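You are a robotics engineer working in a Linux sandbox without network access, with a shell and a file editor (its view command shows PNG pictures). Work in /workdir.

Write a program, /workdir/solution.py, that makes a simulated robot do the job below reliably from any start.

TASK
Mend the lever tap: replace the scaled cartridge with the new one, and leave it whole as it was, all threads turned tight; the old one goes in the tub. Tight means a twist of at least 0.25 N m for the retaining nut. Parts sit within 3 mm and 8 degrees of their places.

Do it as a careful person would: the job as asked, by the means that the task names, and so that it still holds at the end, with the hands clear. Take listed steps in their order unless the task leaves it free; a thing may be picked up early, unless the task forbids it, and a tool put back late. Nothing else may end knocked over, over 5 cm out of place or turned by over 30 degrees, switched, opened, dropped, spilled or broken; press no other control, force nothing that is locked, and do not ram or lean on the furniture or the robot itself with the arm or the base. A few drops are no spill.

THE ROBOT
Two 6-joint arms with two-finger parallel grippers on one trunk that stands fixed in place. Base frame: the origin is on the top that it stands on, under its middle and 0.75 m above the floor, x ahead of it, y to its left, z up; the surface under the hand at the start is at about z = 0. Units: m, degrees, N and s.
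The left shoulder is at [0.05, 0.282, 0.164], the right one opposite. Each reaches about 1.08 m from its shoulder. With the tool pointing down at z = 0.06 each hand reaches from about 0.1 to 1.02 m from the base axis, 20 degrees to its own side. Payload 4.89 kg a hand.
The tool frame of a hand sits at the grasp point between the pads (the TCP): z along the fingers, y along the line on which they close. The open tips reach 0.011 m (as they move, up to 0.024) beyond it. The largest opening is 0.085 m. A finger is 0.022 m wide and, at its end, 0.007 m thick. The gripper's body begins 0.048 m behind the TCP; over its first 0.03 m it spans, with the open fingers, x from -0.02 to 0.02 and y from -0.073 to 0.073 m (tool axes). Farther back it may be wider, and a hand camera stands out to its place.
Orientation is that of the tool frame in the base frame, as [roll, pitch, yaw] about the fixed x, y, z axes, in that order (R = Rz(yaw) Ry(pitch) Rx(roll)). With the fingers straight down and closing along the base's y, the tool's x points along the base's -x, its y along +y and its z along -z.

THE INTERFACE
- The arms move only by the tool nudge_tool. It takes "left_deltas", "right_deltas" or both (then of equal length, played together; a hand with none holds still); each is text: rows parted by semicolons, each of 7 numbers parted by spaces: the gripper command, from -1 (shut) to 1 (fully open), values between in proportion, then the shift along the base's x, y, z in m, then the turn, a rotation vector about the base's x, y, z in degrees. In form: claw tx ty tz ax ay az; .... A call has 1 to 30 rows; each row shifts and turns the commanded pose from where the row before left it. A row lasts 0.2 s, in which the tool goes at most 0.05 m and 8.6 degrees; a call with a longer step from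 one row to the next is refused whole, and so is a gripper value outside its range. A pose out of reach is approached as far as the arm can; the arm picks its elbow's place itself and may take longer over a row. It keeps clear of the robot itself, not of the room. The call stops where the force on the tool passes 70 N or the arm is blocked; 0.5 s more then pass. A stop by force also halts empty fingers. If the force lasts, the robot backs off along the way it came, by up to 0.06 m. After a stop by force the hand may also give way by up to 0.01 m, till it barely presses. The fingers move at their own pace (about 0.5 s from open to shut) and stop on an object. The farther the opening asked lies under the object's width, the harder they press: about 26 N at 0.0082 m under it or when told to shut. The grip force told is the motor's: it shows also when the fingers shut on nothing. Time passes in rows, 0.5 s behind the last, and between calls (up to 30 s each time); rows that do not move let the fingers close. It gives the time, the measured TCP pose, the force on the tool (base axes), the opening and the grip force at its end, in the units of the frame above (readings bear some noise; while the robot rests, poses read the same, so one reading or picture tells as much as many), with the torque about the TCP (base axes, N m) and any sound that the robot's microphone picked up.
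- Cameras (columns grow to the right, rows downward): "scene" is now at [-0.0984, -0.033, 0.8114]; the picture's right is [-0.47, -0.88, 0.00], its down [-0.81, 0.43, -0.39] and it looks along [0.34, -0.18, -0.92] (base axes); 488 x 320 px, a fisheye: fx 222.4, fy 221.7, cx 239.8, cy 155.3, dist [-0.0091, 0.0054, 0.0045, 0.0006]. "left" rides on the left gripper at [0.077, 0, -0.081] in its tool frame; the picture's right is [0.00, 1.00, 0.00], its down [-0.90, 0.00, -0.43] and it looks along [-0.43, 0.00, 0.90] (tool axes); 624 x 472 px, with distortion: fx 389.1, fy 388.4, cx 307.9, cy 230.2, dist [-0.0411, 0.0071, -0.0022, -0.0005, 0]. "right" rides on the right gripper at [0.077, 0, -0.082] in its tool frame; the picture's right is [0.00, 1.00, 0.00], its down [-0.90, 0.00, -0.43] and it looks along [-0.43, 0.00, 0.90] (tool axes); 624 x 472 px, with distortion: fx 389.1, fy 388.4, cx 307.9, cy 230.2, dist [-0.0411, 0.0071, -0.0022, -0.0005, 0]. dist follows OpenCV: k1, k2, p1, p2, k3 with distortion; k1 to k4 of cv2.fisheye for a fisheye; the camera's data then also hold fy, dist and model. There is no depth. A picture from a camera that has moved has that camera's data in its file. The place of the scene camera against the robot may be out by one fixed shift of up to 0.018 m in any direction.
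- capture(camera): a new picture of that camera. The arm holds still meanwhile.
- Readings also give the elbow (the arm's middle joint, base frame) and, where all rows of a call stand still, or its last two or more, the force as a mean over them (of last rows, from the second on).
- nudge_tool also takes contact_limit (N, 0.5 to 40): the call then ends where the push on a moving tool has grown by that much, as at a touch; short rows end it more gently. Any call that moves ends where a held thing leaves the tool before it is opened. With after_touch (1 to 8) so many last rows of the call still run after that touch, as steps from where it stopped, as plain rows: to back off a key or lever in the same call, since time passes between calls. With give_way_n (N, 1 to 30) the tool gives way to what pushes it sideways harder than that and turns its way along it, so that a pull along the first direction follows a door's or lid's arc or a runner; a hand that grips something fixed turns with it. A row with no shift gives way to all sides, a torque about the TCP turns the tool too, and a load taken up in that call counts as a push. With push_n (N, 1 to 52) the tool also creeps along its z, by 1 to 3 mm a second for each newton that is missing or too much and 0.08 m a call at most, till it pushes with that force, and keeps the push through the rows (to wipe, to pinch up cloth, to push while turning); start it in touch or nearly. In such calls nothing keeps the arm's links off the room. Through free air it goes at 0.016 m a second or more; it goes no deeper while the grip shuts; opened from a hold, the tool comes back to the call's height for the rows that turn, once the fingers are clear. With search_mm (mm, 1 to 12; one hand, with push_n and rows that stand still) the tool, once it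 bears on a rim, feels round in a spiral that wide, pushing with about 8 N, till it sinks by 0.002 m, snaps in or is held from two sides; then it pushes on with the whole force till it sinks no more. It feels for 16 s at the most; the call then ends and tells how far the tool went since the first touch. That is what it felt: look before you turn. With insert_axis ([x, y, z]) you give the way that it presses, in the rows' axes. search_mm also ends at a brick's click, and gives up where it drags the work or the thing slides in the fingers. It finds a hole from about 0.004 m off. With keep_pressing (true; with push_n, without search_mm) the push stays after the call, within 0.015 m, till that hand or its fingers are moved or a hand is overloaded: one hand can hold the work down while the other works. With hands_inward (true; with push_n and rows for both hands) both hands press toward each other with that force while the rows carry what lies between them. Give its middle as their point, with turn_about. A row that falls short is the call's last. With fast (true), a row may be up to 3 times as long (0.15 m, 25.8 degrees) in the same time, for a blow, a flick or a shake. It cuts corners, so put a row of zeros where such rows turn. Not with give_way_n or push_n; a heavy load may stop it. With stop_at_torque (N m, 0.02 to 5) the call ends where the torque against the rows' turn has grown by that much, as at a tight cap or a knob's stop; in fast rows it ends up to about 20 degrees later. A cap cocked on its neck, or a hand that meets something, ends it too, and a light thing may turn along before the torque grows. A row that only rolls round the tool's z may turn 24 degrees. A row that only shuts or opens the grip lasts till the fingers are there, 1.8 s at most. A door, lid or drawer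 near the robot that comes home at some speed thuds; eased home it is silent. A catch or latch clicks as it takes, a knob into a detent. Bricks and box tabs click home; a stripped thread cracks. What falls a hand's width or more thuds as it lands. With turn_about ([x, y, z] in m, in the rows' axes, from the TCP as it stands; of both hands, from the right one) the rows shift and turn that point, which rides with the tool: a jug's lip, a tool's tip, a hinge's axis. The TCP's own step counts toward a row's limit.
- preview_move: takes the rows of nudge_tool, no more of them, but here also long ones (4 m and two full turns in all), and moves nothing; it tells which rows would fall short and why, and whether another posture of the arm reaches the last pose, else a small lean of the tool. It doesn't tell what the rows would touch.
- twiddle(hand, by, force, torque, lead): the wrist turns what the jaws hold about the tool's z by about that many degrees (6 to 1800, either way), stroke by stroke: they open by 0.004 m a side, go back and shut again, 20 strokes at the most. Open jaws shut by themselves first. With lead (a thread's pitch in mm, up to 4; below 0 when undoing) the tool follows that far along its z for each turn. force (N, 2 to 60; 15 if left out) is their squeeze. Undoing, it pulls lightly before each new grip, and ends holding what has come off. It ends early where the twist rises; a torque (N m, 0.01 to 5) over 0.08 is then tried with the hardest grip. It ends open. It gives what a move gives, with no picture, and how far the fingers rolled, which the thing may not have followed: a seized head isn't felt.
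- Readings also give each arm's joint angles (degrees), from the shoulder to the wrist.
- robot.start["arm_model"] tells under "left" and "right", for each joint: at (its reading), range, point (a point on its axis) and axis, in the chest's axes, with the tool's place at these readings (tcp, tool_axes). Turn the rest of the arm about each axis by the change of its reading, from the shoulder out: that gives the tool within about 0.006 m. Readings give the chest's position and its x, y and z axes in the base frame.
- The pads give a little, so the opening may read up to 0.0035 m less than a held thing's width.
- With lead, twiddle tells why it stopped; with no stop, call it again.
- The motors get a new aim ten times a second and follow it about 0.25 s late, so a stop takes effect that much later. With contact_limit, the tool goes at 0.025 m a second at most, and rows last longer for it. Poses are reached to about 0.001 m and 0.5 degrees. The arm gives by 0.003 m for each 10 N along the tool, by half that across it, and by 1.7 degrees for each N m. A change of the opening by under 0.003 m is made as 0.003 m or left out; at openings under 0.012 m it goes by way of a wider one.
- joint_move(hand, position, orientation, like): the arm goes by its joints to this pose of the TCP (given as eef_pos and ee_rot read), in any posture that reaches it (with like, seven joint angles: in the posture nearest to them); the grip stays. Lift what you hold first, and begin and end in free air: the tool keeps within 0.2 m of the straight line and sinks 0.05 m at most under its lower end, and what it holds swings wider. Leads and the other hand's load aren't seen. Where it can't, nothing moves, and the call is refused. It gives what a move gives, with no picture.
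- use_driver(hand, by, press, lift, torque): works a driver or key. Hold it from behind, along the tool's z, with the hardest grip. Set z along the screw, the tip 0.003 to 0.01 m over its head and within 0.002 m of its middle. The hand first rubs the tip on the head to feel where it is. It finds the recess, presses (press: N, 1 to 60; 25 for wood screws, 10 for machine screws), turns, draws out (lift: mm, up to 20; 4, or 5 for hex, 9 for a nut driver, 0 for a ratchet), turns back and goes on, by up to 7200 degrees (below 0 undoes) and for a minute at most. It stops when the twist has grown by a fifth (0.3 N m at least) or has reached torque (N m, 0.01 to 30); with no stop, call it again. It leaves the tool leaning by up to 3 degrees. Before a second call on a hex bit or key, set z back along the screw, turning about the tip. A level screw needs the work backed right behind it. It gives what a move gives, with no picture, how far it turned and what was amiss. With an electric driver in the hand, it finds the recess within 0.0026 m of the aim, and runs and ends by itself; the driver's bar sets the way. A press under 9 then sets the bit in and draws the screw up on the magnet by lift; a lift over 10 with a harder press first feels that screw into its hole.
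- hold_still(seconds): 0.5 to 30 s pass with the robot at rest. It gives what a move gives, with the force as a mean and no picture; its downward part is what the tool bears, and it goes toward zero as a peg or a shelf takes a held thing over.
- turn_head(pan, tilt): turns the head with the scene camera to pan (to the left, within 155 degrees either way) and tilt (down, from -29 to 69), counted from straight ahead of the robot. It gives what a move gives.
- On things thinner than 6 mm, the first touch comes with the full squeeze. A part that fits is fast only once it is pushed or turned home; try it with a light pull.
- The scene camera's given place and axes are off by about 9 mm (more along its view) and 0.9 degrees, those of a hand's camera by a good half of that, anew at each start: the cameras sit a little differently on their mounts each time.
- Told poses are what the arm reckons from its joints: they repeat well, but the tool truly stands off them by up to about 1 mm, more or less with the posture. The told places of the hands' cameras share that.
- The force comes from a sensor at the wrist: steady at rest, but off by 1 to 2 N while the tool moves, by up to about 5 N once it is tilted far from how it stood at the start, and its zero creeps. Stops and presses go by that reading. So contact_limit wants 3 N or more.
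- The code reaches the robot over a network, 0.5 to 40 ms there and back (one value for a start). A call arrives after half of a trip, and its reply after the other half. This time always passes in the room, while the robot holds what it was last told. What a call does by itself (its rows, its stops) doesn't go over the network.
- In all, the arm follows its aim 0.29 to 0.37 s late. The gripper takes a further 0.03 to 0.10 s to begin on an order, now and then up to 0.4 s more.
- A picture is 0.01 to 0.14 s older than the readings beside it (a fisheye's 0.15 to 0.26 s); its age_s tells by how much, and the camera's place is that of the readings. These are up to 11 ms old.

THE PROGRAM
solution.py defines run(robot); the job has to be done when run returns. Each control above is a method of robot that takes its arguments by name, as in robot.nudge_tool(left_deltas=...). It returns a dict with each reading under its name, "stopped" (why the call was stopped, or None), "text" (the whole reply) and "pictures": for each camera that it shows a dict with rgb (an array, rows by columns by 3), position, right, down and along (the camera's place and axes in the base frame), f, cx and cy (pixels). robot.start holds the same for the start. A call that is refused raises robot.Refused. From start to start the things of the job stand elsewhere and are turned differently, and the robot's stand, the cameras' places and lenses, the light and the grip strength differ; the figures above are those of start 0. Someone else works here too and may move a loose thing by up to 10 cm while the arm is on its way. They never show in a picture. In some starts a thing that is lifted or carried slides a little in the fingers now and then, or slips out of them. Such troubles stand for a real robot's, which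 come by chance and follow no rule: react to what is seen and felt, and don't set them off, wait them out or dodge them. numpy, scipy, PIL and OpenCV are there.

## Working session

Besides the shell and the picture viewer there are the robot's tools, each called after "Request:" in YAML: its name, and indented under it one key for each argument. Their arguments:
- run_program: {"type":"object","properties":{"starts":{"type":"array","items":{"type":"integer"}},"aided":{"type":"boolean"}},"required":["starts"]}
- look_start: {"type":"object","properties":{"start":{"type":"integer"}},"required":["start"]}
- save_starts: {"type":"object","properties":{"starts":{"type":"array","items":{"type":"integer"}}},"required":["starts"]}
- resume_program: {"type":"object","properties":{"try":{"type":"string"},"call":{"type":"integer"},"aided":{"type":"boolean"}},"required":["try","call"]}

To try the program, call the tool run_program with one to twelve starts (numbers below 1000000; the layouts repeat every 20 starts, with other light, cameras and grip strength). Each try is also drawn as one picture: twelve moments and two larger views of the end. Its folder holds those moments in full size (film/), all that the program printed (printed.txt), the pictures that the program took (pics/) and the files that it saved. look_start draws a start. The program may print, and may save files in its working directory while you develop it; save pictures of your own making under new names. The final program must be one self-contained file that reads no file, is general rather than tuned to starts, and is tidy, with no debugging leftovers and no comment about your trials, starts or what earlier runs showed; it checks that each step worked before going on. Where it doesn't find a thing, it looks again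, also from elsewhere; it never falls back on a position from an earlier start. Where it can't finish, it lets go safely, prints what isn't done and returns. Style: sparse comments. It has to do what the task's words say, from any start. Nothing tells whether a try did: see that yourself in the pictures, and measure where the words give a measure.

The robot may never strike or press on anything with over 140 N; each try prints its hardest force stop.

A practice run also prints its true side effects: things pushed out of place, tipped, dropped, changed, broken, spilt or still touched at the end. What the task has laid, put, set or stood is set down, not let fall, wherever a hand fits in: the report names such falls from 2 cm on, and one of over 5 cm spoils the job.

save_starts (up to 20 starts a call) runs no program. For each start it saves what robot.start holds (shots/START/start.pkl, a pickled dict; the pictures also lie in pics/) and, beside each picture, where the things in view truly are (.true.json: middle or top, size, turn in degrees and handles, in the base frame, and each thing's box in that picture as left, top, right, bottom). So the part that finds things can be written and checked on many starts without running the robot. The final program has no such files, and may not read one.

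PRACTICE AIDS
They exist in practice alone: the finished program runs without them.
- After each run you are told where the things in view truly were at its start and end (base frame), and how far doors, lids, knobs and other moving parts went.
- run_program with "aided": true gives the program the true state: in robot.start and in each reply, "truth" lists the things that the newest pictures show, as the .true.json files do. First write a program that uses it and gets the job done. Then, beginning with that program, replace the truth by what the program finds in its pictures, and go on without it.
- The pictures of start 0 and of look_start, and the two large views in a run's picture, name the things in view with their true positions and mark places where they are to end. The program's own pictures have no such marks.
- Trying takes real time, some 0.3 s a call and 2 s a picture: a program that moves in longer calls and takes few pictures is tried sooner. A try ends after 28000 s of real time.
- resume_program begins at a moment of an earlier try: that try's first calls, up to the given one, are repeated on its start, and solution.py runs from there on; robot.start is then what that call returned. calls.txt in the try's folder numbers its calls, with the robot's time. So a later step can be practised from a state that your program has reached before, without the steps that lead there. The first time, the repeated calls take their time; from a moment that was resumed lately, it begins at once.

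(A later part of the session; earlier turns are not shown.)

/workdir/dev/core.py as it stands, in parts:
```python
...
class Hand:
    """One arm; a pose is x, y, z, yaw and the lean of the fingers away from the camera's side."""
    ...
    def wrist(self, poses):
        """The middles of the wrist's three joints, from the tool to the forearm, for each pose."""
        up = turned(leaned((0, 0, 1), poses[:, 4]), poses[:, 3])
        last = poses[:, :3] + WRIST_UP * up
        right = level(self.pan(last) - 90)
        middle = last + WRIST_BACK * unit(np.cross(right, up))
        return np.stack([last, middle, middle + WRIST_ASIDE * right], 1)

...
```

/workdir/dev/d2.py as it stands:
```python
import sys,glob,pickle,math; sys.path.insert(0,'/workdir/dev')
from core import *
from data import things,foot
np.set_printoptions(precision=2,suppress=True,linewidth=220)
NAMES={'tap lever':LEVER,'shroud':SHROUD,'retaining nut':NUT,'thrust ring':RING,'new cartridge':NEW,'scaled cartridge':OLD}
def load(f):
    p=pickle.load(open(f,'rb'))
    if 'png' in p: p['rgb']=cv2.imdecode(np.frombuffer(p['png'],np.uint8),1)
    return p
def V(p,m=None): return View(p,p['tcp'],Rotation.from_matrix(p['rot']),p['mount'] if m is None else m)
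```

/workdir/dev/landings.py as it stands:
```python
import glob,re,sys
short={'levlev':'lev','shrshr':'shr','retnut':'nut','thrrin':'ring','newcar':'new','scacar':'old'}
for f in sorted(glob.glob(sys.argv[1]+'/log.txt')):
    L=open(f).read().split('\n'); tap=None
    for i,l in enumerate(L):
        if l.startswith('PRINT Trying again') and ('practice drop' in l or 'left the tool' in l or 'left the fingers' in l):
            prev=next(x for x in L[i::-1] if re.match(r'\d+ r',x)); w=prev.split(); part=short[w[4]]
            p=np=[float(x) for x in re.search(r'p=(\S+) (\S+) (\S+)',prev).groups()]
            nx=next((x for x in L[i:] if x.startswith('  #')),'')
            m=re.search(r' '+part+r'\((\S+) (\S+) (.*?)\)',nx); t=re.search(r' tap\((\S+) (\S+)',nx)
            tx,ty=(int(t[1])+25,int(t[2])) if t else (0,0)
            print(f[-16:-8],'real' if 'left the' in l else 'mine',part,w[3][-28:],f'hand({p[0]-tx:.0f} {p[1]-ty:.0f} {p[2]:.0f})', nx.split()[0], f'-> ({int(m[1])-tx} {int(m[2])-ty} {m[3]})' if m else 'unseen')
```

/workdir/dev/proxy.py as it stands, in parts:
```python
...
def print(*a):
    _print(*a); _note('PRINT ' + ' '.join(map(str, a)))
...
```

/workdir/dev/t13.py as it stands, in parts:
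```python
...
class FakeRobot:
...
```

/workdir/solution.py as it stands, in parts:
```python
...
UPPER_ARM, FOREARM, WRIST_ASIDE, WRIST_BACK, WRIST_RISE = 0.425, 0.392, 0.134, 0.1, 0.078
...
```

```bash
cd /workdir && python dev/landings.py 'runs/0*_start*' | grep real; echo; grep -l "slid in the fingers" runs/*/printed.txt; echo; for d in runs/0*_start*; do [ -f $d/log.txt ] && grep -B6 -m3 "PRINT Trying again: stopped.*left the tool\|PRINT Trying again: the .* has left the fingers" $d/log.txt | cut -c1-170 | sed "s|^|$(basename $d) |"; done | grep -v '#' | head -80
```

```text
start100 real shr rise<press_home<put_on hand(-1 -0 164) #47 -> (0 0 f79 y0)
start100 real shr rise<press_home<put_on hand(0 0 154) #51 -> (0 0 f79 y0)
start100 real shr rise<press_home<put_on hand(-1 0 151) #55 -> (-1 0 f79 y0)
start117 real shr rise<press_home<put_on hand(0 -0 158) #47 -> (0 0 f79 y0)
start117 real shr rise<press_home<put_on hand(-1 0 150) #51 -> (0 0 f79 y0)
start117 real shr rise<press_home<put_on hand(-1 -0 146) #55 -> (0 0 f79 y1)
start125 real nut follow<travel<insert<put_on hand(47 -105 84) #41 -> (53 -114 f5 y217)
start122 real nut <roll<unscrew<fetch<take_off hand(0 -0 112) #25 -> (0 0 f87 y48)
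start132 real lev low<travel<put_down<take_off hand(67 -143 116) #15 -> (48 -94 f5 y-7)
start132 real shr ing_play<rise<fetch<take_off hand(-0 -0 162) #21 -> (0 0 f80 y1)
start138 real lev <follow<travel<insert<put_on hand(71 -150 120) #66 -> (89 -203 f5 y8)
start143 real ring w<travel<carry<insert<put_on hand(51 36 122) #41 -> (76 70 f5 y12)
start145 real ring rn_up<retrieve<locate<put_on hand(54 86 127) #89 -> (55 84 f2 y-62 T21)

runs/018_start120/printed.txt
runs/018_start125/printed.txt
runs/019_start133/printed.txt

017_start100 291 r t=419.1 stay<spread<release<put_on shrshr p=260.7 20.1 103.7 y=-1.3 F=0.6 -0.2 -0.9 Tz=-0.04 g=69.1 ey=-374  
017_start100 292 r t=420.4 rise<release<put_on shrshr p=260.6 19.7 148.6 y=-1.3 F=1.1 -0.9 -1.0 Tz=-0.02 g=69.1 ey=-397  
017_start100 293 r t=421.4 stay<spread<press_home<put_on shrshr p=260.6 19.7 148.5 y=-1.3 F=1.4 -0.7 -0.9 Tz=-0.01 g=24.0 ey=-397  
017_start100 294 r t=422.3 follow<press_home<put_on shrshr p=259.4 19.6 144.5 y=-1.3 F=1.5 0.0 -0.3 Tz=-0.02 g=24.0 ey=-395  
017_start100 295 r t=424.8 stay<press_home<put_on shrshr p=259.6 20.3 132.5 y=-1.3 F=-5.1 -6.1 30.6 Tz=0.00 g=22.7 ey=-389  ['heard: snap']
017_start100 296 r t=425.8 rise<press_home<put_on shrshr p=259.2 19.7 164.0 y=-1.3 F=1.2 0.0 -0.8 Tz=-0.03 g=24.3 ey=-403 STOP stopped in row 3 (right hand): the held  
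017_start100 PRINT Trying again: stopped in row 3 (right hand): the held thing left the tool; the commanded pose is now the measured one
017_start100 --
017_start100 319 r t=459.7 stay<spread<release<put_on shrshr p=259.9 20.0 103.5 y=-1.5 F=0.7 0.1 0.3 Tz=0.00 g=69.1 ey=-375  
017_start100 320 r t=460.9 rise<release<put_on shrshr p=259.6 19.1 148.4 y=-1.5 F=0.5 -0.4 -0.9 Tz=-0.02 g=69.1 ey=-397  
017_start100 321 r t=462.1 stay<spread<press_home<put_on shrshr p=259.7 19.1 148.3 y=-1.5 F=0.7 -0.5 -0.5 Tz=-0.03 g=24.3 ey=-397  
017_start100 322 r t=463.0 follow<press_home<put_on shrshr p=259.8 20.4 144.2 y=-1.5 F=0.7 -0.1 -0.8 Tz=-0.01 g=24.3 ey=-393  
017_start100 323 r t=465.6 stay<press_home<put_on shrshr p=260.1 21.6 132.6 y=-1.4 F=-4.6 -2.6 31.7 Tz=-0.03 g=22.7 ey=-387  ['heard: snap']
017_start100 324 r t=466.6 rise<press_home<put_on shrshr p=260.0 20.2 154.5 y=-1.5 F=0.3 -0.2 -0.6 Tz=-0.02 g=24.3 ey=-398 STOP stopped in row 3 (right hand): the held  
017_start100 PRINT Trying again: stopped in row 3 (right hand): the held thing left the tool; the commanded pose is now the measured one
017_start100 --
017_start100 347 r t=500.5 stay<spread<release<put_on shrshr p=260.0 19.6 104.0 y=-1.5 F=0.8 -0.3 0.4 Tz=0.00 g=69.1 ey=-374  
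017_start100 348 r t=501.8 rise<release<put_on shrshr p=259.7 19.3 149.0 y=-1.5 F=0.6 0.4 -0.4 Tz=-0.01 g=69.1 ey=-396  
017_start100 349 r t=503.0 stay<spread<press_home<put_on shrshr p=259.7 19.3 148.9 y=-1.5 F=0.5 0.4 -0.7 Tz=-0.02 g=24.3 ey=-396  
017_start100 350 r t=503.8 follow<press_home<put_on shrshr p=259.9 20.6 143.7 y=-1.6 F=0.4 -0.6 -0.4 Tz=0.00 g=24.3 ey=-394  
017_start100 351 r t=505.7 stay<press_home<put_on shrshr p=260.0 20.4 132.6 y=-1.6 F=-4.3 -4.4 29.9 Tz=-0.01 g=22.4 ey=-389  ['heard: snap']
017_start100 352 r t=506.6 rise<press_home<put_on shrshr p=259.9 20.4 150.6 y=-1.6 F=0.6 -0.2 -0.9 Tz=-0.05 g=24.0 ey=-397 STOP stopped in row 3 (right hand): the held  
017_start100 PRINT Trying again: stopped in row 3 (right hand): the held thing left the tool; the commanded pose is now the measured one
017_start117 307 r t=439.0 stay<spread<release<put_on shrshr p=211.3 69.6 103.5 y=0.0 F=0.6 0.1 0.2 Tz=0.02 g=68.7 ey=-348  
017_start117 308 r t=440.2 rise<release<put_on shrshr p=210.7 69.6 148.3 y=-0.1 F=0.4 -0.1 -1.1 Tz=-0.01 g=68.7 ey=-371  
017_start117 309 r t=441.3 stay<spread<press_home<put_on shrshr p=210.7 69.7 148.1 y=-0.1 F=0.3 0.0 -1.0 Tz=-0.01 g=24.1 ey=-371  
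017_start117 310 r t=442.1 follow<press_home<put_on shrshr p=211.0 70.0 144.9 y=-0.1 F=0.1 -0.5 -0.7 Tz=0.01 g=24.1 ey=-368  
017_start117 311 r t=444.6 stay<press_home<put_on shrshr p=211.1 70.9 131.7 y=0.0 F=-3.8 -3.9 28.3 Tz=-0.02 g=23.1 ey=-361  ['heard: snap']
017_start117 312 r t=445.6 rise<press_home<put_on shrshr p=211.1 69.8 157.6 y=-0.1 F=-0.2 -0.3 -1.0 Tz=-0.02 g=24.8 ey=-374 STOP stopped in row 3 (right hand): the held  
017_start117 PRINT Trying again: stopped in row 3 (right hand): the held thing left the tool; the commanded pose is now the measured one
017_start117 --
017_start117 335 r t=481.1 stay<spread<release<put_on shrshr p=209.6 69.8 103.5 y=-0.2 F=-0.1 0.5 0.3 Tz=0.02 g=68.7 ey=-348  
017_start117 336 r t=482.4 rise<release<put_on shrshr p=209.5 69.7 148.2 y=-0.2 F=-0.3 -0.6 -0.6 Tz=-0.01 g=68.7 ey=-371  
017_start117 337 r t=483.6 stay<spread<press_home<put_on shrshr p=209.5 69.7 148.0 y=-0.2 F=-0.2 -0.7 -0.5 Tz=-0.02 g=24.5 ey=-371  
017_start117 338 r t=484.5 follow<press_home<put_on shrshr p=210.6 69.5 144.6 y=-0.2 F=-0.3 -0.2 -0.2 Tz=0.01 g=24.5 ey=-369  
017_start117 339 r t=486.9 stay<press_home<put_on shrshr p=210.6 70.0 132.3 y=-0.1 F=-1.1 -6.0 30.1 Tz=0.01 g=22.8 ey=-363  ['heard: snap']
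017_start117 340 r t=487.9 rise<press_home<put_on shrshr p=210.0 70.0 150.0 y=-0.2 F=0.1 -0.7 -1.1 Tz=-0.01 g=24.1 ey=-371 STOP stopped in row 3 (right hand): the held  
017_start117 PRINT Trying again: stopped in row 3 (right hand): the held thing left the tool; the commanded pose is now the measured one
017_start117 --
017_start117 363 r t=522.0 stay<spread<release<put_on shrshr p=209.9 69.8 103.7 y=-0.3 F=0.4 -0.2 -0.1 Tz=0.01 g=68.7 ey=-348  
017_start117 364 r t=523.2 rise<release<put_on shrshr p=209.7 69.7 148.8 y=-0.2 F=0.2 -0.1 -0.6 Tz=-0.02 g=68.7 ey=-371  
017_start117 365 r t=524.5 stay<spread<press_home<put_on shrshr p=209.8 69.8 148.7 y=-0.2 F=0.2 -0.1 -0.7 Tz=0.00 g=24.1 ey=-370  
017_start117 366 r t=525.3 follow<press_home<put_on shrshr p=210.5 69.6 144.1 y=-0.2 F=0.8 0.3 -0.6 Tz=0.01 g=24.1 ey=-368  
017_start117 367 r t=527.8 stay<press_home<put_on shrshr p=211.0 70.1 132.1 y=-0.2 F=-1.5 -4.8 29.9 Tz=0.03 g=23.1 ey=-362  ['heard: snap']
017_start117 368 r t=528.6 rise<press_home<put_on shrshr p=209.9 69.7 146.0 y=-0.2 F=0.0 0.2 -0.7 Tz=-0.01 g=24.1 ey=-369 STOP stopped in row 2 (right hand): the held  
017_start117 PRINT Trying again: stopped in row 2 (right hand): the held thing left the tool; the commanded pose is now the measured one
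018_start125 218 r t=301.2 stay<spread<close_on<fetch<put_on retnut p=316.4 -4.7 28.6 y=0.1 F=-0.5 -0.3 1.5 Tz=0.02 g=50.7 ey=-335  
018_start125 219 r t=302.4 rise<fetch<put_on retnut p=316.3 -5.0 58.5 y=0.2 F=0.0 0.0 -1.3 Tz=-0.01 g=50.7 ey=-352  
018_start125     match retaining nut [317.8  -5.2  34.2] fit 0.79
018_start125     match retaining nut [317.2  -5.2  34.9] fit 0.77
018_start125 221 r t=303.8 follow<travel<insert<put_on retnut p=308.2 14.7 84.2 y=31.4 F=-0.3 0.2 0.8 Tz=0.00 g=40.7 ey=-356 STOP stopped in row 5 (right hand): the held  
018_start125 PRINT Trying again: stopped in row 5 (right hand): the held thing left the tool; the commanded pose is now the measured one
019_start122 133 r t=198.9 _dropping_play<follow<fetch<take_off retnut p=259.8 19.8 156.2 y=-100.6 F=0.1 -0.1 0.2 Tz=0.03 g=58.0 ey=-399  
019_start122 134 r t=201.4 _dropping_play<rise<feel_down<fetch<take_off retnut p=260.0 19.8 111.5 y=-100.6 F=-0.1 0.0 0.1 Tz=-0.01 g=58.0 ey=-378  
019_start122 135 r t=202.9 _dropping_play<stay<spread<close_on<fetch<take_off retnut p=260.0 19.8 111.5 y=-100.6 F=0.1 0.2 0.4 Tz=-0.01 g=55.2 ey=-378  
019_start122 136 r t=204.0 _dropping_play<stay<spread<close_on<fetch<take_off retnut p=259.9 19.8 111.6 y=-100.6 F=-0.2 0.1 0.6 Tz=0.01 g=50.4 ey=-378  
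019_start122 137 r t=206.7 _dropping_play<roll<unscrew<fetch<take_off retnut p=259.9 19.5 111.5 y=-86.3 F=0.1 0.1 0.1 Tz=-0.43 g=50.8 ey=-378  
019_start122 138 r t=208.1 _dropping_play<roll<unscrew<fetch<take_off retnut p=260.3 19.5 111.9 y=-34.7 F=-0.7 -0.2 -0.2 Tz=0.03 g=50.8 ey=-379 STOP stopped in row 3 (right hand): the
019_start122 PRINT Trying again: stopped in row 3 (right hand): the held thing left the tool; the commanded pose is now the measured one
019_start132 43 r t=54.1 _dropping_play<rise<feel_down<fetch<take_off levlev p=260.5 19.7 135.0 y=-0.3 F=0.2 0.3 0.0 Tz=0.01 g=54.1 ey=-390  
019_start132 44 r t=55.5 _dropping_play<stay<spread<close_on<fetch<take_off levlev p=260.5 19.7 135.0 y=-0.3 F=0.3 0.4 0.2 Tz=0.01 g=50.8 ey=-390  
019_start132 45 r t=56.5 _dropping_play<stay<spread<close_on<fetch<take_off levlev p=260.5 20.0 135.3 y=-0.3 F=0.1 0.9 0.3 Tz=0.02 g=45.5 ey=-390  
019_start132 46 r t=58.9 _dropping_play<rise<fetch<take_off levlev p=260.0 19.3 140.7 y=-0.3 F=0.3 0.1 -2.3 Tz=-0.01 g=45.5 ey=-393  ['heard: pop']
019_start132 47 r t=60.3 _dropping_play<rise<fetch<take_off levlev p=259.7 19.1 178.7 y=-0.3 F=0.4 0.6 -2.3 Tz=-0.02 g=45.5 ey=-408  
019_start132 48 r t=62.1 _dropping_play<follow<travel<put_down<take_off levlev p=327.0 -122.8 116.2 y=-0.3 F=0.9 0.2 -0.1 Tz=-0.01 g=36.8 ey=-434 STOP stopped in row 7 (right hand): t
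019_start132 PRINT Trying again: stopped in row 7 (right hand): the held thing left the tool; the commanded pose is now the measured one
019_start132 --
019_start132 80 r t=98.8 _dropping_play<follow<fetch<take_off shrshr p=260.4 19.8 146.3 y=0.0 F=0.3 0.0 0.3 Tz=-0.02 g=65.1 ey=-395  
019_start132 81 r t=101.2 _dropping_play<rise<feel_down<fetch<take_off shrshr p=260.1 19.9 102.1 y=0.0 F=0.5 0.3 -0.2 Tz=-0.01 g=65.1 ey=-374  
019_start132 82 r t=102.6 _dropping_play<stay<spread<close_on<fetch<take_off shrshr p=260.1 19.9 102.0 y=0.0 F=0.3 0.6 0.0 Tz=-0.01 g=62.3 ey=-374  
019_start132 83 r t=104.2 _dropping_play<stay<spread<close_on<fetch<take_off shrshr p=260.1 19.8 102.3 y=0.0 F=0.3 0.7 -0.2 Tz=0.00 g=56.8 ey=-374  
019_start132 84 r t=106.6 _dropping_play<rise<fetch<take_off shrshr p=260.2 19.8 108.5 y=0.0 F=-0.2 0.5 -0.7 Tz=-0.01 g=56.8 ey=-377  ['heard: pop']
019_start132 85 r t=108.0 _dropping_play<rise<fetch<take_off shrshr p=259.8 19.6 161.5 y=0.0 F=0.5 0.6 0.0 Tz=-0.02 g=48.3 ey=-402 STOP stopped in row 5 (right hand): the held  
019_start132 PRINT Trying again: stopped in row 5 (right hand): the held thing left the tool; the commanded pose is now the measured one
019_start138 387 r t=576.1 _dropping_play<stay<spread<close_on<fetch<put_on levlev p=376.3 -226.5 30.9 y=0.3 F=0.0 0.0 1.2 Tz=0.00 g=45.6 ey=-411  
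019_start138 388 r t=577.4 _dropping_play<rise<fetch<put_on levlev p=375.9 -226.4 58.3 y=0.3 F=-0.3 -0.2 -1.5 Tz=-0.04 g=45.6 ey=-417  
019_start138     match lever [ 375.5 -226.3   32.2] fit 0.71
019_start138     match lever [ 375.3 -226.3   32.4] fit 0.71
019_start138 390 r t=578.8 _dropping_play<follow<travel<insert<put_on levlev p=331.7 -130.1 120.5 y=0.3 F=-1.3 0.4 0.8 Tz=-0.03 g=36.4 ey=-436 STOP stopped in row 5 (right hand): the 
019_start138 PRINT Trying again: stopped in row 5 (right hand): the held thing left the tool; the commanded pose is now the measured one
```

```bash
cd /workdir && sed -n 79,96p runs/020_start145/log.txt | cut -c1-200; echo; sed -n 86,112p runs/020_start151/log.txt | cut -c1-200; echo; sed -n 103,125p runs/020_start152/log.txt | cut -c1-220
```

```text
    fit_lie lever at [366.  61.   0.] -> [373.   60.3  14.5] tilt 7 way 159 handle [-0.99 -0.03 -0.11] fit 0.51 skin [1, 1, 1] cpu 1.2
    plan_turn [367.6  60.   29.6 183.4 -20. ] width 0.046 end lean -13 end tilt -0
70 r t=93.6 follow<travel<turn_up<retrieve<locate<take_off levlev p=366.6 61.9 104.0 y=131.7 l=16 F=-0.6 1.1 -0.2 Tz=-0.02 g=85.1 ey=-297  
71 r t=95.6 follow<travel<turn_up<retrieve<locate<take_off levlev p=366.6 62.3 99.6 y=185.4 l=20 F=0.6 1.5 -0.2 Tz=-0.08 g=85.1 ey=-319  
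72 r t=96.8 stay<spread<turn_up<retrieve<locate<take_off levlev p=366.5 62.0 99.2 y=185.4 l=20 F=0.0 0.8 -0.4 Tz=-0.05 g=55.2 ey=-319  
73 r t=97.6 follow<turn_up<retrieve<locate<take_off levlev p=367.6 59.6 99.0 y=185.4 l=20 F=0.6 1.4 -0.2 Tz=-0.09 g=55.2 ey=-320  
74 r t=103.1 rise<feel_down<turn_up<retrieve<locate<take_off levlev p=367.9 59.9 29.4 y=185.3 l=20 F=0.0 0.6 -0.3 Tz=-0.02 g=55.2 ey=-278  
75 r t=104.1 stay<spread<close_on<turn_up<retrieve<locate<take_off levlev p=367.9 59.9 29.4 y=185.3 l=20 F=-0.1 0.8 0.0 Tz=-0.03 g=51.3 ey=-278  
76 r t=105.1 stay<spread<close_on<turn_up<retrieve<locate<take_off levlev p=367.7 60.0 29.5 y=185.4 l=20 F=0.2 1.2 -0.1 Tz=-0.05 g=45.5 ey=-278  
77 r t=109.8 rise<turn_up<retrieve<locate<take_off levlev p=367.5 59.7 265.7 y=185.4 l=20 F=0.5 1.1 -3.0 Tz=-0.07 g=45.5 ey=-387  
PRINT Trying again: there is no room for the arm
78 r t=110.6 rise<free_hand<recover levlev p=367.5 59.7 265.4 y=185.4 l=20 F=0.6 1.2 -3.0 Tz=-0.09 g=45.5 ey=-387  
PRINT While letting go: there is no room for the arm
79 r t=111.5 rise<free_hand<recover levlev p=367.8 59.7 266.2 y=185.4 l=20 F=0.5 1.1 -2.8 Tz=-0.07 g=45.5 ey=-387  
PRINT While letting go: there is no room for the arm
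80 r t=112.3 rise<free_hand<recover levlev p=367.9 59.7 266.2 y=185.4 l=20 F=0.5 0.9 -2.8 Tz=-0.07 g=45.5 ey=-387  
PRINT While letting go: there is no room for the arm
81 r t=113.4 stay<spread<sight_on_tap<locate<take_off levlev p=367.9 59.7 266.2 y=185.4 l=20 F=0.7 1.3 -1.3 Tz=-0.09 g=63.7 ey=-387  ['heard: thud']

    fit_lie lever at [353. -86.   0.] -> [362.1 -86.   15.1] tilt 2 way 50 handle [-1.   -0.05  0.03] fit 0.46 skin [1, 1, 1] cpu 1.2
76 r t=90.8 stay<spread<sight_aside<retrieve<locate<take_off levlev p=354.4 -84.4 125.7 y=-89.3 l=0 F=0.0 0.6 -0.1 Tz=0.01 g=64.3 ey=-413  
77 r t=93.9 follow<travel<sight_aside<retrieve<locate<take_off levlev p=361.0 -86.2 75.3 y=0.6 l=0 F=0.8 0.2 0.7 Tz=0.02 g=64.3 ey=-391  
  #26 sight_aside<retrieve<locate<take_off levlev tap=[259.9 -30.3   0.5] new(258 123 f5 y73) shr(260 -30 f79 y0) lev(331 -87 f5 y1) tap(235 -30 f5 y0) tub(220 -195 f5 y0)
    match lever [361.1 -86.7   5. ] fit 0.57
    plan_turn [357.9 -86.1  30.6 180.6 -15. ] width 0.046 end lean -16 end tilt -0
79 r t=99.6 follow<travel<turn_up<retrieve<locate<take_off levlev p=359.0 -86.2 101.0 y=181.4 l=15 F=0.7 0.7 0.1 Tz=-0.01 g=64.3 ey=-409  
80 r t=100.7 stay<spread<turn_up<retrieve<locate<take_off levlev p=359.0 -86.2 101.0 y=181.3 l=15 F=0.7 0.7 0.0 Tz=-0.01 g=55.1 ey=-409  
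81 r t=101.5 follow<turn_up<retrieve<locate<take_off levlev p=358.2 -86.0 101.0 y=181.4 l=15 F=0.8 0.8 0.5 Tz=-0.02 g=55.1 ey=-409  
82 r t=106.9 rise<feel_down<turn_up<retrieve<locate<take_off levlev p=358.4 -86.1 31.7 y=181.4 l=15 F=0.3 0.5 0.1 Tz=-0.01 g=55.1 ey=-364  
83 r t=107.9 stay<spread<close_on<turn_up<retrieve<locate<take_off levlev p=358.4 -86.1 31.7 y=181.4 l=15 F=0.1 0.9 0.0 Tz=-0.01 g=51.3 ey=-364  
84 r t=108.9 stay<spread<close_on<turn_up<retrieve<locate<take_off levlev p=358.2 -86.1 31.8 y=181.4 l=15 F=-0.2 0.3 3.1 Tz=-0.01 g=45.6 ey=-364  
85 r t=113.6 rise<turn_up<retrieve<locate<take_off levlev p=357.8 -86.4 259.1 y=181.4 l=15 F=0.0 0.9 -1.6 Tz=-0.03 g=45.6 ey=-466  
86 r t=120.2 follow<travel<turn_up<retrieve<locate<take_off levlev p=352.4 -135.5 259.7 y=93.3 l=15 F=-0.1 0.4 -1.2 Tz=0.00 g=45.6 ey=-442  
87 r t=126.8 follow<travel<turn_up<retrieve<locate<take_off levlev p=337.6 -261.6 259.9 y=-121.5 l=16 F=0.6 1.8 -1.6 Tz=0.00 g=45.6 ey=-374  
88 r t=130.1 follow<travel<turn_up<retrieve<locate<take_off levlev p=335.0 -283.8 260.3 y=-160.3 l=17 F=0.7 1.6 -1.7 Tz=-0.02 g=45.6 ey=-380  
89 r t=136.7 rise<feel_down<touch_down<turn_up<retrieve<locate<take_off levlev p=335.3 -283.6 200.3 y=-160.3 l=17 F=0.1 0.7 -0.9 Tz=0.01 g=45.6 ey=-381  
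90 r t=143.3 rise<feel_down<touch_down<turn_up<retrieve<locate<take_off levlev p=335.0 -283.4 140.1 y=-160.3 l=17 F=1.0 0.7 -1.0 Tz=0.02 g=45.6 ey=-384  
91 r t=149.9 rise<feel_down<touch_down<turn_up<retrieve<locate<take_off levlev p=334.7 -283.8 80.3 y=-160.4 l=17 F=0.2 0.8 -1.2 Tz=0.00 g=45.6 ey=-391  
92 r t=156.5 rise<feel_down<touch_down<turn_up<retrieve<locate<take_off levlev p=335.0 -283.7 72.0 y=-160.3 l=17 F=0.7 0.7 -1.2 Tz=0.01 g=45.6 ey=-392  
93 r t=157.6 rise<feel_down<touch_down<turn_up<retrieve<locate<take_off levlev p=335.0 -283.7 71.9 y=-160.3 l=17 F=0.7 0.3 -1.1 Tz=0.03 g=45.6 ey=-392  
PRINT Trying again: the lever found nothing to stand on
94 r t=164.2 rise<free_hand<recover levlev p=334.6 -283.6 219.4 y=-160.4 l=17 F=0.3 0.4 -1.7 Tz=-0.01 g=45.6 ey=-381  
95 r t=166.6 rise<free_hand<recover levlev p=335.5 -283.4 263.4 y=-160.3 l=17 F=0.4 0.4 -2.2 Tz=-0.01 g=45.6 ey=-381  
96 r t=168.0 follow<travel<carry<put_down<free_hand<recover levlev p=335.7 -284.3 167.7 y=-159.6 l=0 F=0.4 0.2 -1.0 Tz=0.02 g=45.6 ey=-415  
97 r t=174.7 rise<feel_down<touch_down<put_down<free_hand<recover levlev p=335.7 -284.5 108.0 y=-159.6 l=0 F=0.6 0.5 -0.3 Tz=0.01 g=45.6 ey=-414  
98 r t=181.3 rise<feel_down<touch_down<put_down<free_hand<recover levlev p=336.1 -284.4 48.4 y=-159.6 l=0 F=1.0 -0.1 -1.0 Tz=0.04 g=45.6 ey=-414  

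    plan_turn [197.6 226.7  30.9 182.2  35. ] width 0.046 end lean -50 end tilt 90
91 r t=145.5 follow<travel<turn_up<retrieve<locate<take_off levlev p=194.5 225.2 104.4 y=129.0 l=28 F=0.0 -0.3 0.4 Tz=0.05 g=85.1 ey=-268  
92 r t=147.5 follow<travel<turn_up<retrieve<locate<take_off levlev p=196.1 224.6 99.5 y=188.0 l=35 F=1.1 -1.2 0.3 Tz=-0.01 g=85.1 ey=-209  
93 r t=148.5 stay<spread<turn_up<retrieve<locate<take_off levlev p=196.1 226.0 99.4 y=188.0 l=35 F=1.6 -0.9 0.1 Tz=0.02 g=55.2 ey=-208  
94 r t=149.3 follow<turn_up<retrieve<locate<take_off levlev p=197.2 225.8 99.4 y=187.9 l=35 F=1.3 -1.3 -0.4 Tz=-0.02 g=55.2 ey=-210  
95 r t=154.5 rise<feel_down<turn_up<retrieve<locate<take_off levlev p=197.5 226.2 30.1 y=188.0 l=35 F=1.1 -1.1 0.4 Tz=0.00 g=55.2 ey=-187  
96 r t=155.3 stay<spread<close_on<turn_up<retrieve<locate<take_off levlev p=197.5 226.1 30.1 y=187.4 l=35 F=1.4 -0.8 0.8 Tz=0.03 g=51.3 ey=-187  
97 r t=156.3 stay<spread<close_on<turn_up<retrieve<locate<take_off levlev p=197.5 226.1 30.1 y=187.4 l=35 F=1.2 -0.9 0.8 Tz=0.02 g=44.4 ey=-187  
98 r t=159.7 rise<turn_up<retrieve<locate<take_off levlev p=197.6 225.9 197.1 y=187.7 l=35 F=0.7 -1.1 -1.8 Tz=-0.02 g=44.4 ey=-233  
99 r t=165.7 follow<travel<turn_up<retrieve<locate<take_off levlev p=117.3 225.9 149.1 y=12.6 l=50 F=1.9 -1.8 -1.6 Tz=-0.08 g=44.4 ey=-216  
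100 r t=171.8 rise<feel_down<touch_down<turn_up<retrieve<locate<take_off levlev p=116.8 226.7 98.5 y=12.6 l=50 F=1.2 -1.8 1.1 Tz=-0.06 g=44.4 ey=-199 STOP stopped in row 28 (right hand): the forc 
101 r t=172.6 rise<turn_up<retrieve<locate<take_off levlev p=117.1 226.8 98.4 y=12.6 l=50 F=1.6 -2.4 6.6 Tz=-0.04 g=44.4 ey=-198  
102 r t=177.3 turn_up<retrieve<locate<take_off levlev p=197.1 226.0 40.2 y=13.0 l=50 F=1.8 -0.9 0.9 Tz=-0.01 g=45.1 ey=-177  
103 r t=178.4 rise<feel_down<touch_down<turn_up<retrieve<locate<take_off levlev p=197.1 226.0 39.9 y=13.0 l=50 F=1.0 -1.1 0.7 Tz=-0.01 g=45.1 ey=-176 STOP stopped in row 3 (right hand): the force 
104 r t=179.4 stay<spread<let_go<turn_up<retrieve<locate<take_off levlev p=197.1 226.0 39.8 y=13.0 l=50 F=1.1 -1.3 0.1 Tz=-0.02 g=58.3 ey=-176  
105 r t=180.6 rise<let_go<turn_up<retrieve<locate<take_off levlev p=197.3 225.8 84.9 y=12.8 l=50 F=1.1 -1.6 0.0 Tz=-0.08 g=58.3 ey=-191  
106 r t=181.6 stay<spread<sight_lie<retrieve<locate<take_off levlev p=197.3 225.8 84.9 y=12.8 l=50 F=1.0 -1.4 -0.2 Tz=-0.07 g=85.1 ey=-191  
107 r t=184.6 follow<travel<sight_lie<retrieve<locate<take_off levlev p=196.4 225.4 472.7 y=12.6 l=50 F=1.3 -1.7 0.6 Tz=-0.07 g=85.1 ey=-157  ['right hand out of reach, approached as far as the arm can: row 12 (row 12: j
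108 r t=188.2 follow<travel<sight_lie<retrieve<locate<take_off levlev p=190.0 226.2 18.7 y=2.0 l=21 F=1.6 -1.8 3.2 Tz=0.00 g=85.6 ey=-192 STOP stopped in row 16 (right hand): the forc 
PRINT Trying again: stopped in row 16 (right hand): the force on the tool passed its limit at 70 N (the readings are from after the stop); the commanded pose is now the measured one
109 r t=189.2 rise<free_hand<recover levlev p=189.8 226.0 48.7 y=2.1 l=21 F=0.1 -0.5 -0.4 Tz=0.01 g=85.1 ey=-204  
110 r t=192.0 follow<travel<overview<survey<recover levlev p=284.7 19.6 329.9 y=1.1 l=15 F=0.4 -0.7 0.0 Tz=0.02 g=85.1 ey=-402  
  #26 overview<survey<recover levlev tap=[260.   19.8   0.4] new(206 126 f5 y264) shr(260 20 f79 y0) lev(156 226 f5 y0) old(258 20 f53 y0) tap(235 20 f5 y0) tub(220 -145 f5 y0)
```

```bash
cd /workdir && grep -h "out of reach\|fell short\|blocked" runs/020_start*/log.txt | grep -v PRINT | sed 's/F=.*ey=/ey=/' | cut -c1-330 | head -30; python dev/mont.py runs/020_start142/057_*.pkl $(ls runs/020_start142/01[0-2]_overview*.pkl | head -1) runs/020_start149/020_*.pkl runs/020_start153/021_*.pkl -c 2 -s 1.2
```

```text
88 r t=109.8 follow<travel<sight_lie<retrieve<locate<take_off levlev p=142.1 -235.3 136.8 y=84.8 l=1 ey=-561  ["right hand out of reach, approached as far as the arm can: row 13 (row 13: the arm would meet the robot's body; short by 0.023 m and 6.0 degrees)"]
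100 r t=125.3 follow<travel<sight_lie<retrieve<locate<take_off levlev p=142.1 -235.0 136.8 y=84.8 l=1 ey=-560  ["right hand out of reach, approached as far as the arm can: row 13 (row 13: the arm would meet the robot's body; short by 0.023 m and 6.0 degrees)"]
112 r t=140.5 follow<travel<sight_lie<retrieve<locate<take_off levlev p=142.7 -235.5 136.7 y=84.4 l=1 ey=-560  ["right hand out of reach, approached as far as the arm can: row 13 (row 13: the arm would meet the robot's body; short by 0.023 m and 6.0 degrees)"]
124 r t=155.9 follow<travel<sight_lie<retrieve<locate<take_off levlev p=142.6 -235.3 136.5 y=84.9 l=1 ey=-561  ["right hand out of reach, approached as far as the arm can: row 13 (row 13: the arm would meet the robot's body; short by 0.022 m and 5.0 degrees)"]
107 r t=184.6 follow<travel<sight_lie<retrieve<locate<take_off levlev p=196.4 225.4 472.7 y=12.6 l=50 ey=-157  ['right hand out of reach, approached as far as the arm can: row 12 (row 12: joint 3 at its end (1 is at the shoulder); short by 0.022 m and 0.0 degrees)']
```

View /workdir/v/a.png

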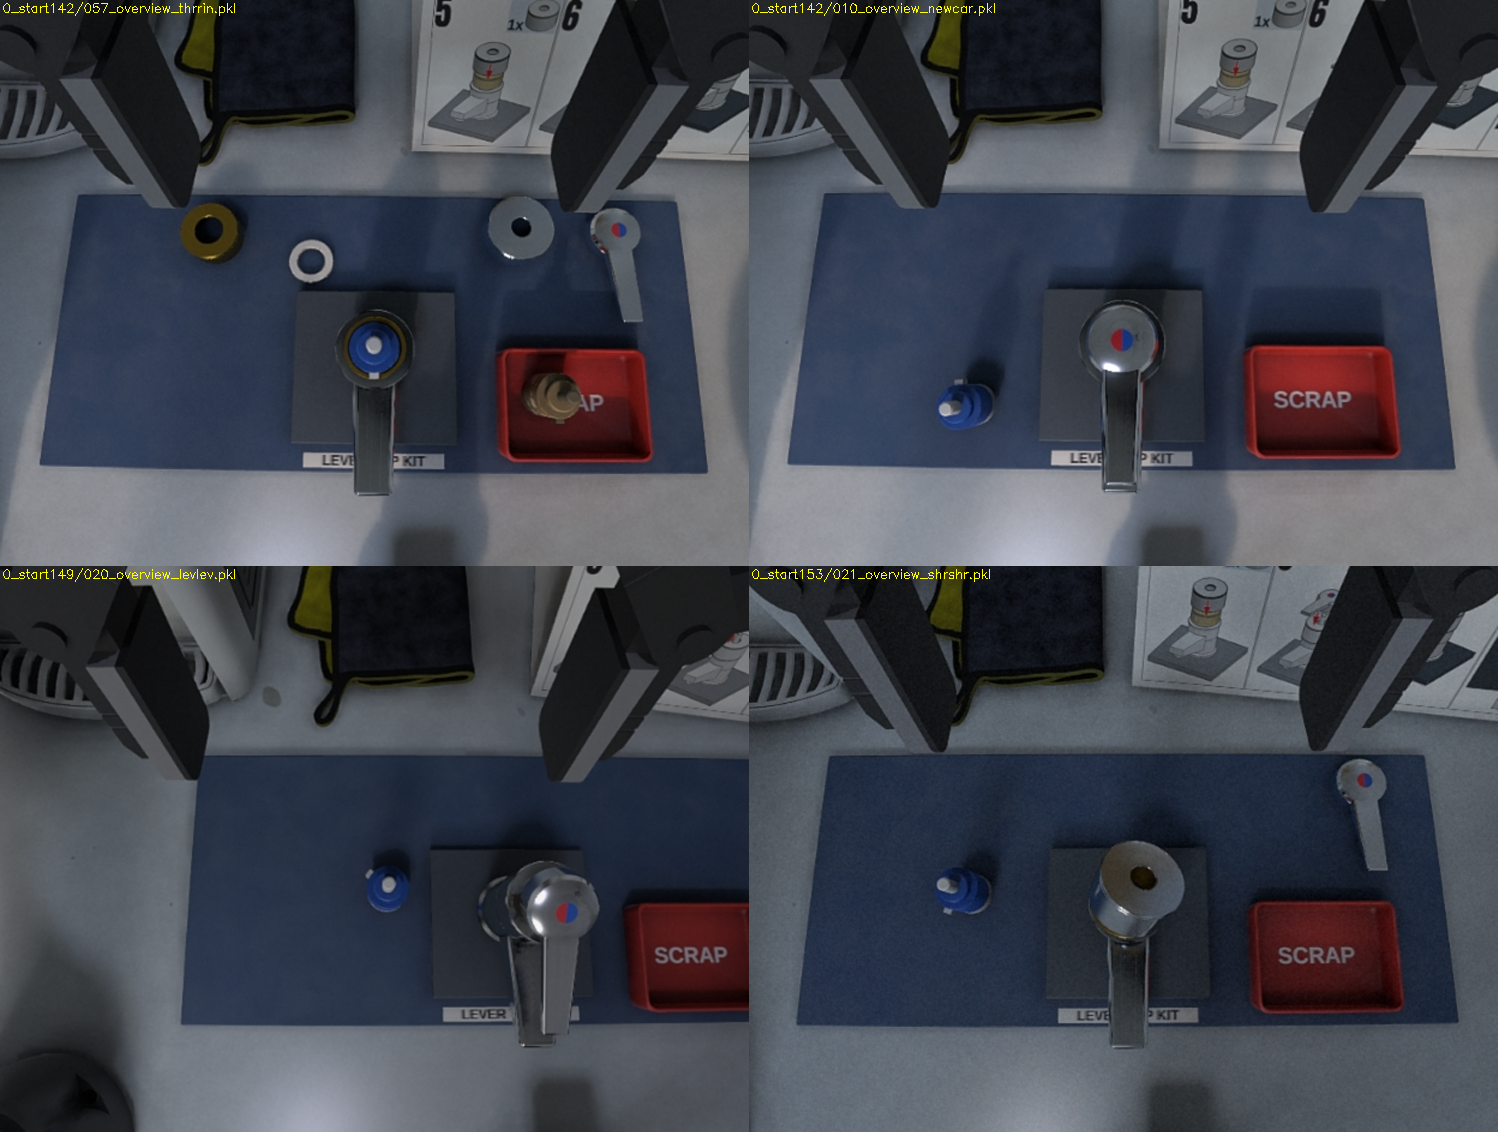

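```bash
cd /workdir && sed -n 70,78p runs/020_start149/log.txt | cut -c1-260; sed -n 106,108p runs/020_start151/log.txt | cut -c150-500;  sed -n 98,106p runs/020_start151/log.txt | cut -c130-500; tail -5 runs/020_start149/calls.txt | cut -c1-300; grep -n "right_deltas" runs/020_start149/calls.txt | sed -n 50,54p | cut -c1-600
```

```text
  #19 overview<suspects<locate<take_off levlev tap=[260.   20.   -0.3] new(278 130 f5 y232) shr(260 20 f79 y0) lev(227 20 f83 y-1 T26) tap(235 20 f5 y0) tub(220 -145 f5 y0)
    suspects lever [[420.0, 216.0]]
63 r t=79.3 follow<travel<overview<suspects<locate<take_off levlev p=285.3 139.8 329.3 y=0.6 l=15 F=0.1 -0.2 -0.8 Tz=0.01 g=85.3 ey=-319  
  #20 overview<suspects<locate<take_off levlev tap=[260.   20.   -0.3] new(278 130 f5 y232) shr(260 20 f79 y0) lev(227 20 f83 y-1 T26) tap(235 20 f5 y0) tub(220 -145 f5 y0)
    suspects lever [[186.0, 16.0], [420.0, -88.0]]
65 r t=82.7 follow<travel<sight_lie<retrieve<locate<take_off levlev p=187.7 17.5 135.4 y=89.8 l=1 F=0.3 0.4 13.8 Tz=0.07 g=86.8 ey=-414  
PRINT Trying again: the hand fell short of its aim
66 r t=83.8 rise<free_hand<recover levlev p=186.2 16.0 159.4 y=89.5 l=0 F=-0.5 -0.5 0.0 Tz=0.01 g=85.3 ey=-425  
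67 r t=87.2 follow<travel<overview<survey<recover levlev p=285.3 20.8 329.9 y=0.5 l=15 F=0.5 0.1 -0.3 Tz=0.01 g=85.3 ey=-402  
2  


  
6 ey=-442  
.6 ey=-374  
5.6 ey=-380  
Tz=0.01 g=45.6 ey=-381  
Tz=0.02 g=45.6 ey=-384  
z=0.00 g=45.6 ey=-391  
z=0.01 g=45.6 ey=-392  
z=0.03 g=45.6 ey=-392  
184 283.9 s nudge_tool
185 283.9 s capture
186 286.2 s nudge_tool
187 289.5 s nudge_tool
188 289.6 s capture
```

```bash
cd /workdir/dev && python - <<'EOF'
from t13 import *
r=FakeRobot(); print(r.start['arm_model']['right']['range'])
h=Hand(r,'right',r.start)
for pose in ([0.335,-0.2837,0.072,-160.3,-16],[0.142,-0.235,0.137,85,0],[0.17,-0.195,0.087,0,0],[0.325,-0.245,0.03,0,0],[0.1964,0.2254,0.4727,12.6,-50]):
    j=h.wrist(np.array([pose])); reach=j[:,2]-[*h.base,SHOULDER_HEIGHT]; s=np.linalg.norm(reach)
    print(pose,j[0].round(3).tolist(),round(s,3),180-math.degrees(math.acos(min(1,max(-1,(UPPER_ARM**2+FOREARM**2-s*s)/(2*UPPER_ARM*FOREARM))))))
EOF
```

```text
[[-170.0, 170.0], [-95.0, 112.0], [0.0, 0.0], [2.0, 164.0], [-66.0, 273.0], [-170.0, 170.0], [-175.0, 175.0]]
[0.335, -0.2837, 0.072, -160.3, -16] [[0.272, -0.306, 0.305], [0.176, -0.297, 0.28], [0.163, -0.43, 0.28]] 0.155 158.6234541153824
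[0.142, -0.235, 0.137, 85, 0] [[0.142, -0.235, 0.379], [0.051, -0.277, 0.379], [0.107, -0.398, 0.379]] 0.221 148.92987214535316
[0.17, -0.195, 0.087, 0, 0] [[0.17, -0.195, 0.329], [0.085, -0.247, 0.329], [0.155, -0.362, 0.329]] 0.199 152.15210396161618
[0.325, -0.245, 0.03, 0, 0] [[0.325, -0.245, 0.272], [0.226, -0.26, 0.272], [0.246, -0.392, 0.272]] 0.217 149.5742119723449
[0.1964, 0.2254, 0.4727, 12.6, -50] [[0.377, 0.266, 0.628], [0.334, 0.204, 0.694], [0.444, 0.127, 0.694]] 0.853 0.0
```

```bash
cd /workdir && sed -n 655,712p runs/020_start145/log.txt | cut -c1-250 | sed 's/<locate<put_on//; s/<put_on//'
```

```text
570 r t=895.3 roll<travel<fetch shrshr p=371.2 -4.6 72.8 y=-0.1 l=0 F=-0.9 0.4 0.3 Tz=-0.01 g=75.7 ey=-348  
571 r t=896.4 stay<spread<fetch shrshr p=371.2 -4.6 72.8 y=-0.1 l=0 F=-1.1 0.4 0.3 Tz=-0.01 g=65.5 ey=-348  
572 r t=897.2 follow<fetch shrshr p=371.3 -3.6 72.9 y=0.4 l=0 F=-0.6 -0.3 0.5 Tz=-0.01 g=65.5 ey=-347  
573 r t=899.6 rise<feel_down<fetch shrshr p=371.7 -3.8 27.5 y=0.4 l=0 F=-0.6 0.6 -0.8 Tz=-0.02 g=65.5 ey=-326  
574 r t=901.0 stay<spread<close_on<fetch shrshr p=371.7 -3.8 27.5 y=0.4 l=0 F=-0.7 0.7 -0.6 Tz=-0.01 g=62.3 ey=-326  
575 r t=902.1 stay<spread<close_on<fetch shrshr p=371.7 -3.8 27.6 y=0.4 l=0 F=-0.3 0.1 -0.1 Tz=-0.02 g=56.8 ey=-326  
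576 r t=903.5 rise<fetch shrshr p=371.5 -4.2 66.3 y=0.5 l=0 F=-0.9 0.2 -1.1 Tz=-0.03 g=56.8 ey=-344  
  #113 measure_load<insert shrshr tap=[2.602e+02 1.201e+02 2.000e-01] new(259 121 f53 y0) shr(372 -4 f44 y0) lev(347 -94 f5 y0) tub(220 -45 f5 y0) tap(236 120 f5 y0)
    match shroud [371.3  -4.2  43.5] fit 0.74
    match shroud [371.1  -4.3  43.7] fit 0.73
578 r t=904.6 follow<travel<carry<insert shrshr p=371.5 53.4 65.5 y=0.5 l=0 F=-0.1 0.1 -0.4 Tz=-0.03 g=56.8 ey=-311  
579 r t=908.2 follow<travel<carry<insert shrshr p=260.1 119.7 185.5 y=0.3 l=0 F=0.6 0.1 -1.0 Tz=-0.01 g=56.8 ey=-335  
  #114 measure_load<insert shrshr tap=[2.602e+02 1.201e+02 2.000e-01] new(259 121 f53 y0) ring(261 120 f97 y30) nut(260 120 f82 y65) shr(260 120 f163 y0) lev(347 -94 f5 y0) old(228 -23 f9 y0) tap(236 120 f5 y0) tub(220 -45 f5 y0)
    match shroud [260.2 119.7 162.4] fit 0.72
    match shroud [259.7 119.7 162.9] fit 0.71
581 r t=909.1 follow<insert shrshr p=260.0 119.6 185.3 y=-0.1 l=0 F=0.0 0.2 -0.9 Tz=-0.02 g=56.8 ey=-335  
582 r t=915.8 rise<feel_down<insert shrshr p=260.5 119.8 125.8 y=-0.1 l=0 F=-0.3 0.3 -0.8 Tz=0.00 g=56.8 ey=-313  
583 r t=918.4 rise<feel_down<insert shrshr p=260.3 119.7 109.2 y=-0.1 l=0 F=-0.5 0.8 -0.2 Tz=-0.01 g=56.8 ey=-306 STOP stopped in row 10 (right hand): the forc 
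584 r t=919.5 rise<feel_down<insert shrshr p=260.3 119.7 109.2 y=-0.1 l=0 F=-0.7 0.8 0.1 Tz=-0.01 g=56.8 ey=-306 STOP stopped in row 3 (right hand): the force 
585 r t=924.6 stay<insert shrshr p=260.3 121.1 109.1 y=-0.1 l=1 F=0.5 -1.5 0.5 Tz=-0.02 g=56.8 ey=-303 STOP stopped in row 2 (right hand): it sank a ['the right tool went since the first touch: [0.0001, 0.0012, 0.0002]']
586 r t=925.7 rise<feel_down<insert shrshr p=260.3 121.1 109.1 y=-0.2 l=1 F=0.1 -0.6 1.3 Tz=-0.02 g=56.8 ey=-304 STOP stopped in row 3 (right hand): the force 
587 r t=943.0 stay<insert shrshr p=259.9 119.0 109.3 y=-0.2 l=1 F=4.3 8.6 3.9 Tz=-0.02 g=56.8 ey=-308  ['the right tool went since the first touch: [-0.0006, -0.0019, 0.0001]']
588 r t=944.0 rise<feel_down<insert shrshr p=259.8 118.9 109.5 y=-0.1 l=1 F=3.3 6.3 -0.8 Tz=-0.01 g=56.8 ey=-308 STOP stopped in row 3 (right hand): the force 
PRINT Trying again: the shroud does not go on
589 r t=947.8 rise<free_hand<recover shrshr p=258.0 115.6 185.7 y=-0.2 l=1 F=-0.1 0.0 -0.9 Tz=-0.04 g=56.8 ey=-339  
590 r t=949.9 follow<travel<carry<put_down<free_hand<recover shrshr p=374.3 53.9 65.8 y=0.2 l=0 F=-0.2 0.1 -0.8 Tz=-0.01 g=56.8 ey=-311  
591 r t=950.9 follow<travel<carry<put_down<free_hand<recover shrshr p=372.5 -3.9 66.7 y=0.7 l=0 F=-0.4 0.0 -1.1 Tz=-0.01 g=56.8 ey=-344  
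592 r t=955.2 rise<feel_down<touch_down<put_down<free_hand<recover shrshr p=372.4 -4.0 34.0 y=0.8 l=0 F=-0.6 0.8 0.1 Tz=0.02 g=56.8 ey=-329 STOP stopped in row 19 (right hand): the forc 
593 r t=956.2 stay<spread<let_go<release<put_down<free_hand<recover shrshr p=372.4 -4.0 33.9 y=0.8 l=0 F=-0.6 0.4 -0.2 Tz=0.01 g=68.8 ey=-329  
594 r t=957.4 rise<let_go<release<put_down<free_hand<recover shrshr p=372.1 -4.1 78.7 y=0.8 l=0 F=-0.3 -0.6 -0.6 Tz=-0.03 g=68.8 ey=-350  
595 r t=958.4 stay<spread<overview<survey<recover shrshr p=372.1 -4.1 78.6 y=0.8 l=0 F=-0.3 -0.8 -0.7 Tz=-0.03 g=84.9 ey=-350  
596 r t=960.9 follow<travel<overview<survey<recover shrshr p=286.0 120.9 330.1 y=1.5 l=15 F=-0.3 -0.6 -0.9 Tz=-0.02 g=84.9 ey=-334  
  #115 overview<survey<recover shrshr tap=[2.602e+02 1.201e+02 2.000e-01] new(259 120 f53 y0) ring(260 120 f97 y30) nut(260 120 f82 y65) shr(372 -4 f5 y1) lev(347 -94 f5 y0) old(228 -23 f9 y0) tap(236 120 f5 y0) tub(220 -45 f5 y0)
598 r t=962.0 stay<spread<sight_aside shrshr p=285.8 120.8 330.5 y=1.5 l=15 F=-0.3 -0.4 -1.1 Tz=-0.02 g=74.7 ey=-334  
599 r t=964.6 follow<travel<sight_aside shrshr p=372.5 -4.1 72.6 y=-0.2 l=0 F=0.1 0.5 -0.9 Tz=0.00 g=74.7 ey=-347  
  #116 sight_aside shrshr tap=[2.602e+02 1.201e+02 1.000e-01] new(259 120 f53 y0) shr(372 -4 f5 y1) lev(347 -94 f5 y0) tub(220 -45 f5 y0) tap(236 120 f5 y0)
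    match shroud [371.7  -3.9   5. ] fit 0.83
601 r t=965.5 roll<travel<fetch shrshr p=372.6 -4.1 72.7 y=0.3 l=0 F=-0.1 0.2 -0.4 Tz=-0.01 g=74.7 ey=-347  
602 r t=966.5 stay<spread<fetch shrshr p=372.5 -4.1 72.7 y=0.3 l=0 F=-0.2 0.4 -0.6 Tz=-0.01 g=64.9 ey=-347  
603 r t=967.4 follow<fetch shrshr p=371.6 -4.3 72.7 y=0.3 l=0 F=0.7 0.5 -0.9 Tz=-0.02 g=64.9 ey=-347  
604 r t=969.8 rise<feel_down<fetch shrshr p=372.0 -3.9 27.5 y=0.3 l=0 F=-0.3 0.1 -0.4 Tz=-0.01 g=64.9 ey=-325  
605 r t=971.2 stay<spread<close_on<fetch shrshr p=372.0 -4.0 27.5 y=0.3 l=0 F=0.2 0.1 -0.2 Tz=-0.01 g=62.1 ey=-326  
606 r t=972.2 stay<spread<close_on<fetch shrshr p=372.0 -4.0 27.7 y=0.3 l=0 F=-0.4 -0.2 -0.2 Tz=0.00 g=56.8 ey=-326  
607 r t=973.7 rise<fetch shrshr p=371.8 -4.3 66.4 y=0.3 l=0 F=0.2 0.4 -0.8 Tz=-0.02 g=56.8 ey=-345  
  #117 measure_load<insert shrshr tap=[2.602e+02 1.201e+02 1.000e-01] new(259 120 f53 y0) shr(372 -4 f44 y1) lev(347 -94 f5 y0) tub(220 -45 f5 y0) tap(236 120 f5 y0)
    match shroud [371.7  -4.4  43.5] fit 0.72
    match shroud [371.5  -4.4  43.7] fit 0.72
609 r t=974.8 follow<travel<carry<insert shrshr p=371.7 53.6 65.6 y=-0.3 l=0 F=0.4 -0.4 -1.1 Tz=-0.01 g=56.8 ey=-311  
610 r t=976.8 follow<travel<carry<insert shrshr p=259.4 120.3 185.7 y=0.2 l=0 F=0.3 -0.2 -1.0 Tz=0.00 g=56.8 ey=-334  
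  #118 measure_load<insert shrshr tap=[2.602e+02 1.201e+02 1.000e-01] new(259 120 f53 y0) ring(261 120 f97 y30) nut(260 120 f82 y65) shr(260 120 f163 y1) lev(347 -94 f5 y0) old(228 -23 f9 y0) tap(236 120 f5 y0) tub(220 -45 f5 y0)
    match shroud [259.1 120.5 162.8] fit 0.72
    match shroud [259.  120.5 163. ] fit 0.71
612 r t=977.7 follow<insert shrshr p=260.7 120.3 185.5 y=0.3 l=0 F=-0.3 0.0 -0.8 Tz=0.00 g=56.8 ey=-334  
613 r t=984.4 rise<feel_down<insert shrshr p=260.6 120.4 125.3 y=0.2 l=0 F=0.3 0.2 -0.7 Tz=0.00 g=56.8 ey=-312  
614 r t=987.6 rise<feel_down<insert shrshr p=260.5 119.8 103.1 y=0.2 l=0 F=0.0 -0.1 0.8 Tz=0.00 g=56.8 ey=-302 STOP stopped in row 14 (right hand): the forc 
615 r t=988.6 stay<spread<let_go<release shrshr p=260.5 119.8 103.0 y=0.2 l=0 F=0.7 0.2 -0.3 Tz=0.01 g=68.8 ey=-302  
616 r t=989.9 rise<let_go<release shrshr p=261.0 120.1 148.0 y=0.3 l=0 F=-0.1 0.2 -1.2 Tz=-0.01 g=68.8 ey=-322  
617 r t=990.9 stay<spread<press_home shrshr p=261.1 120.1 147.9 y=0.2 l=0 F=-0.3 0.2 -1.0 Tz=-0.02 g=23.7 ey=-322  
```

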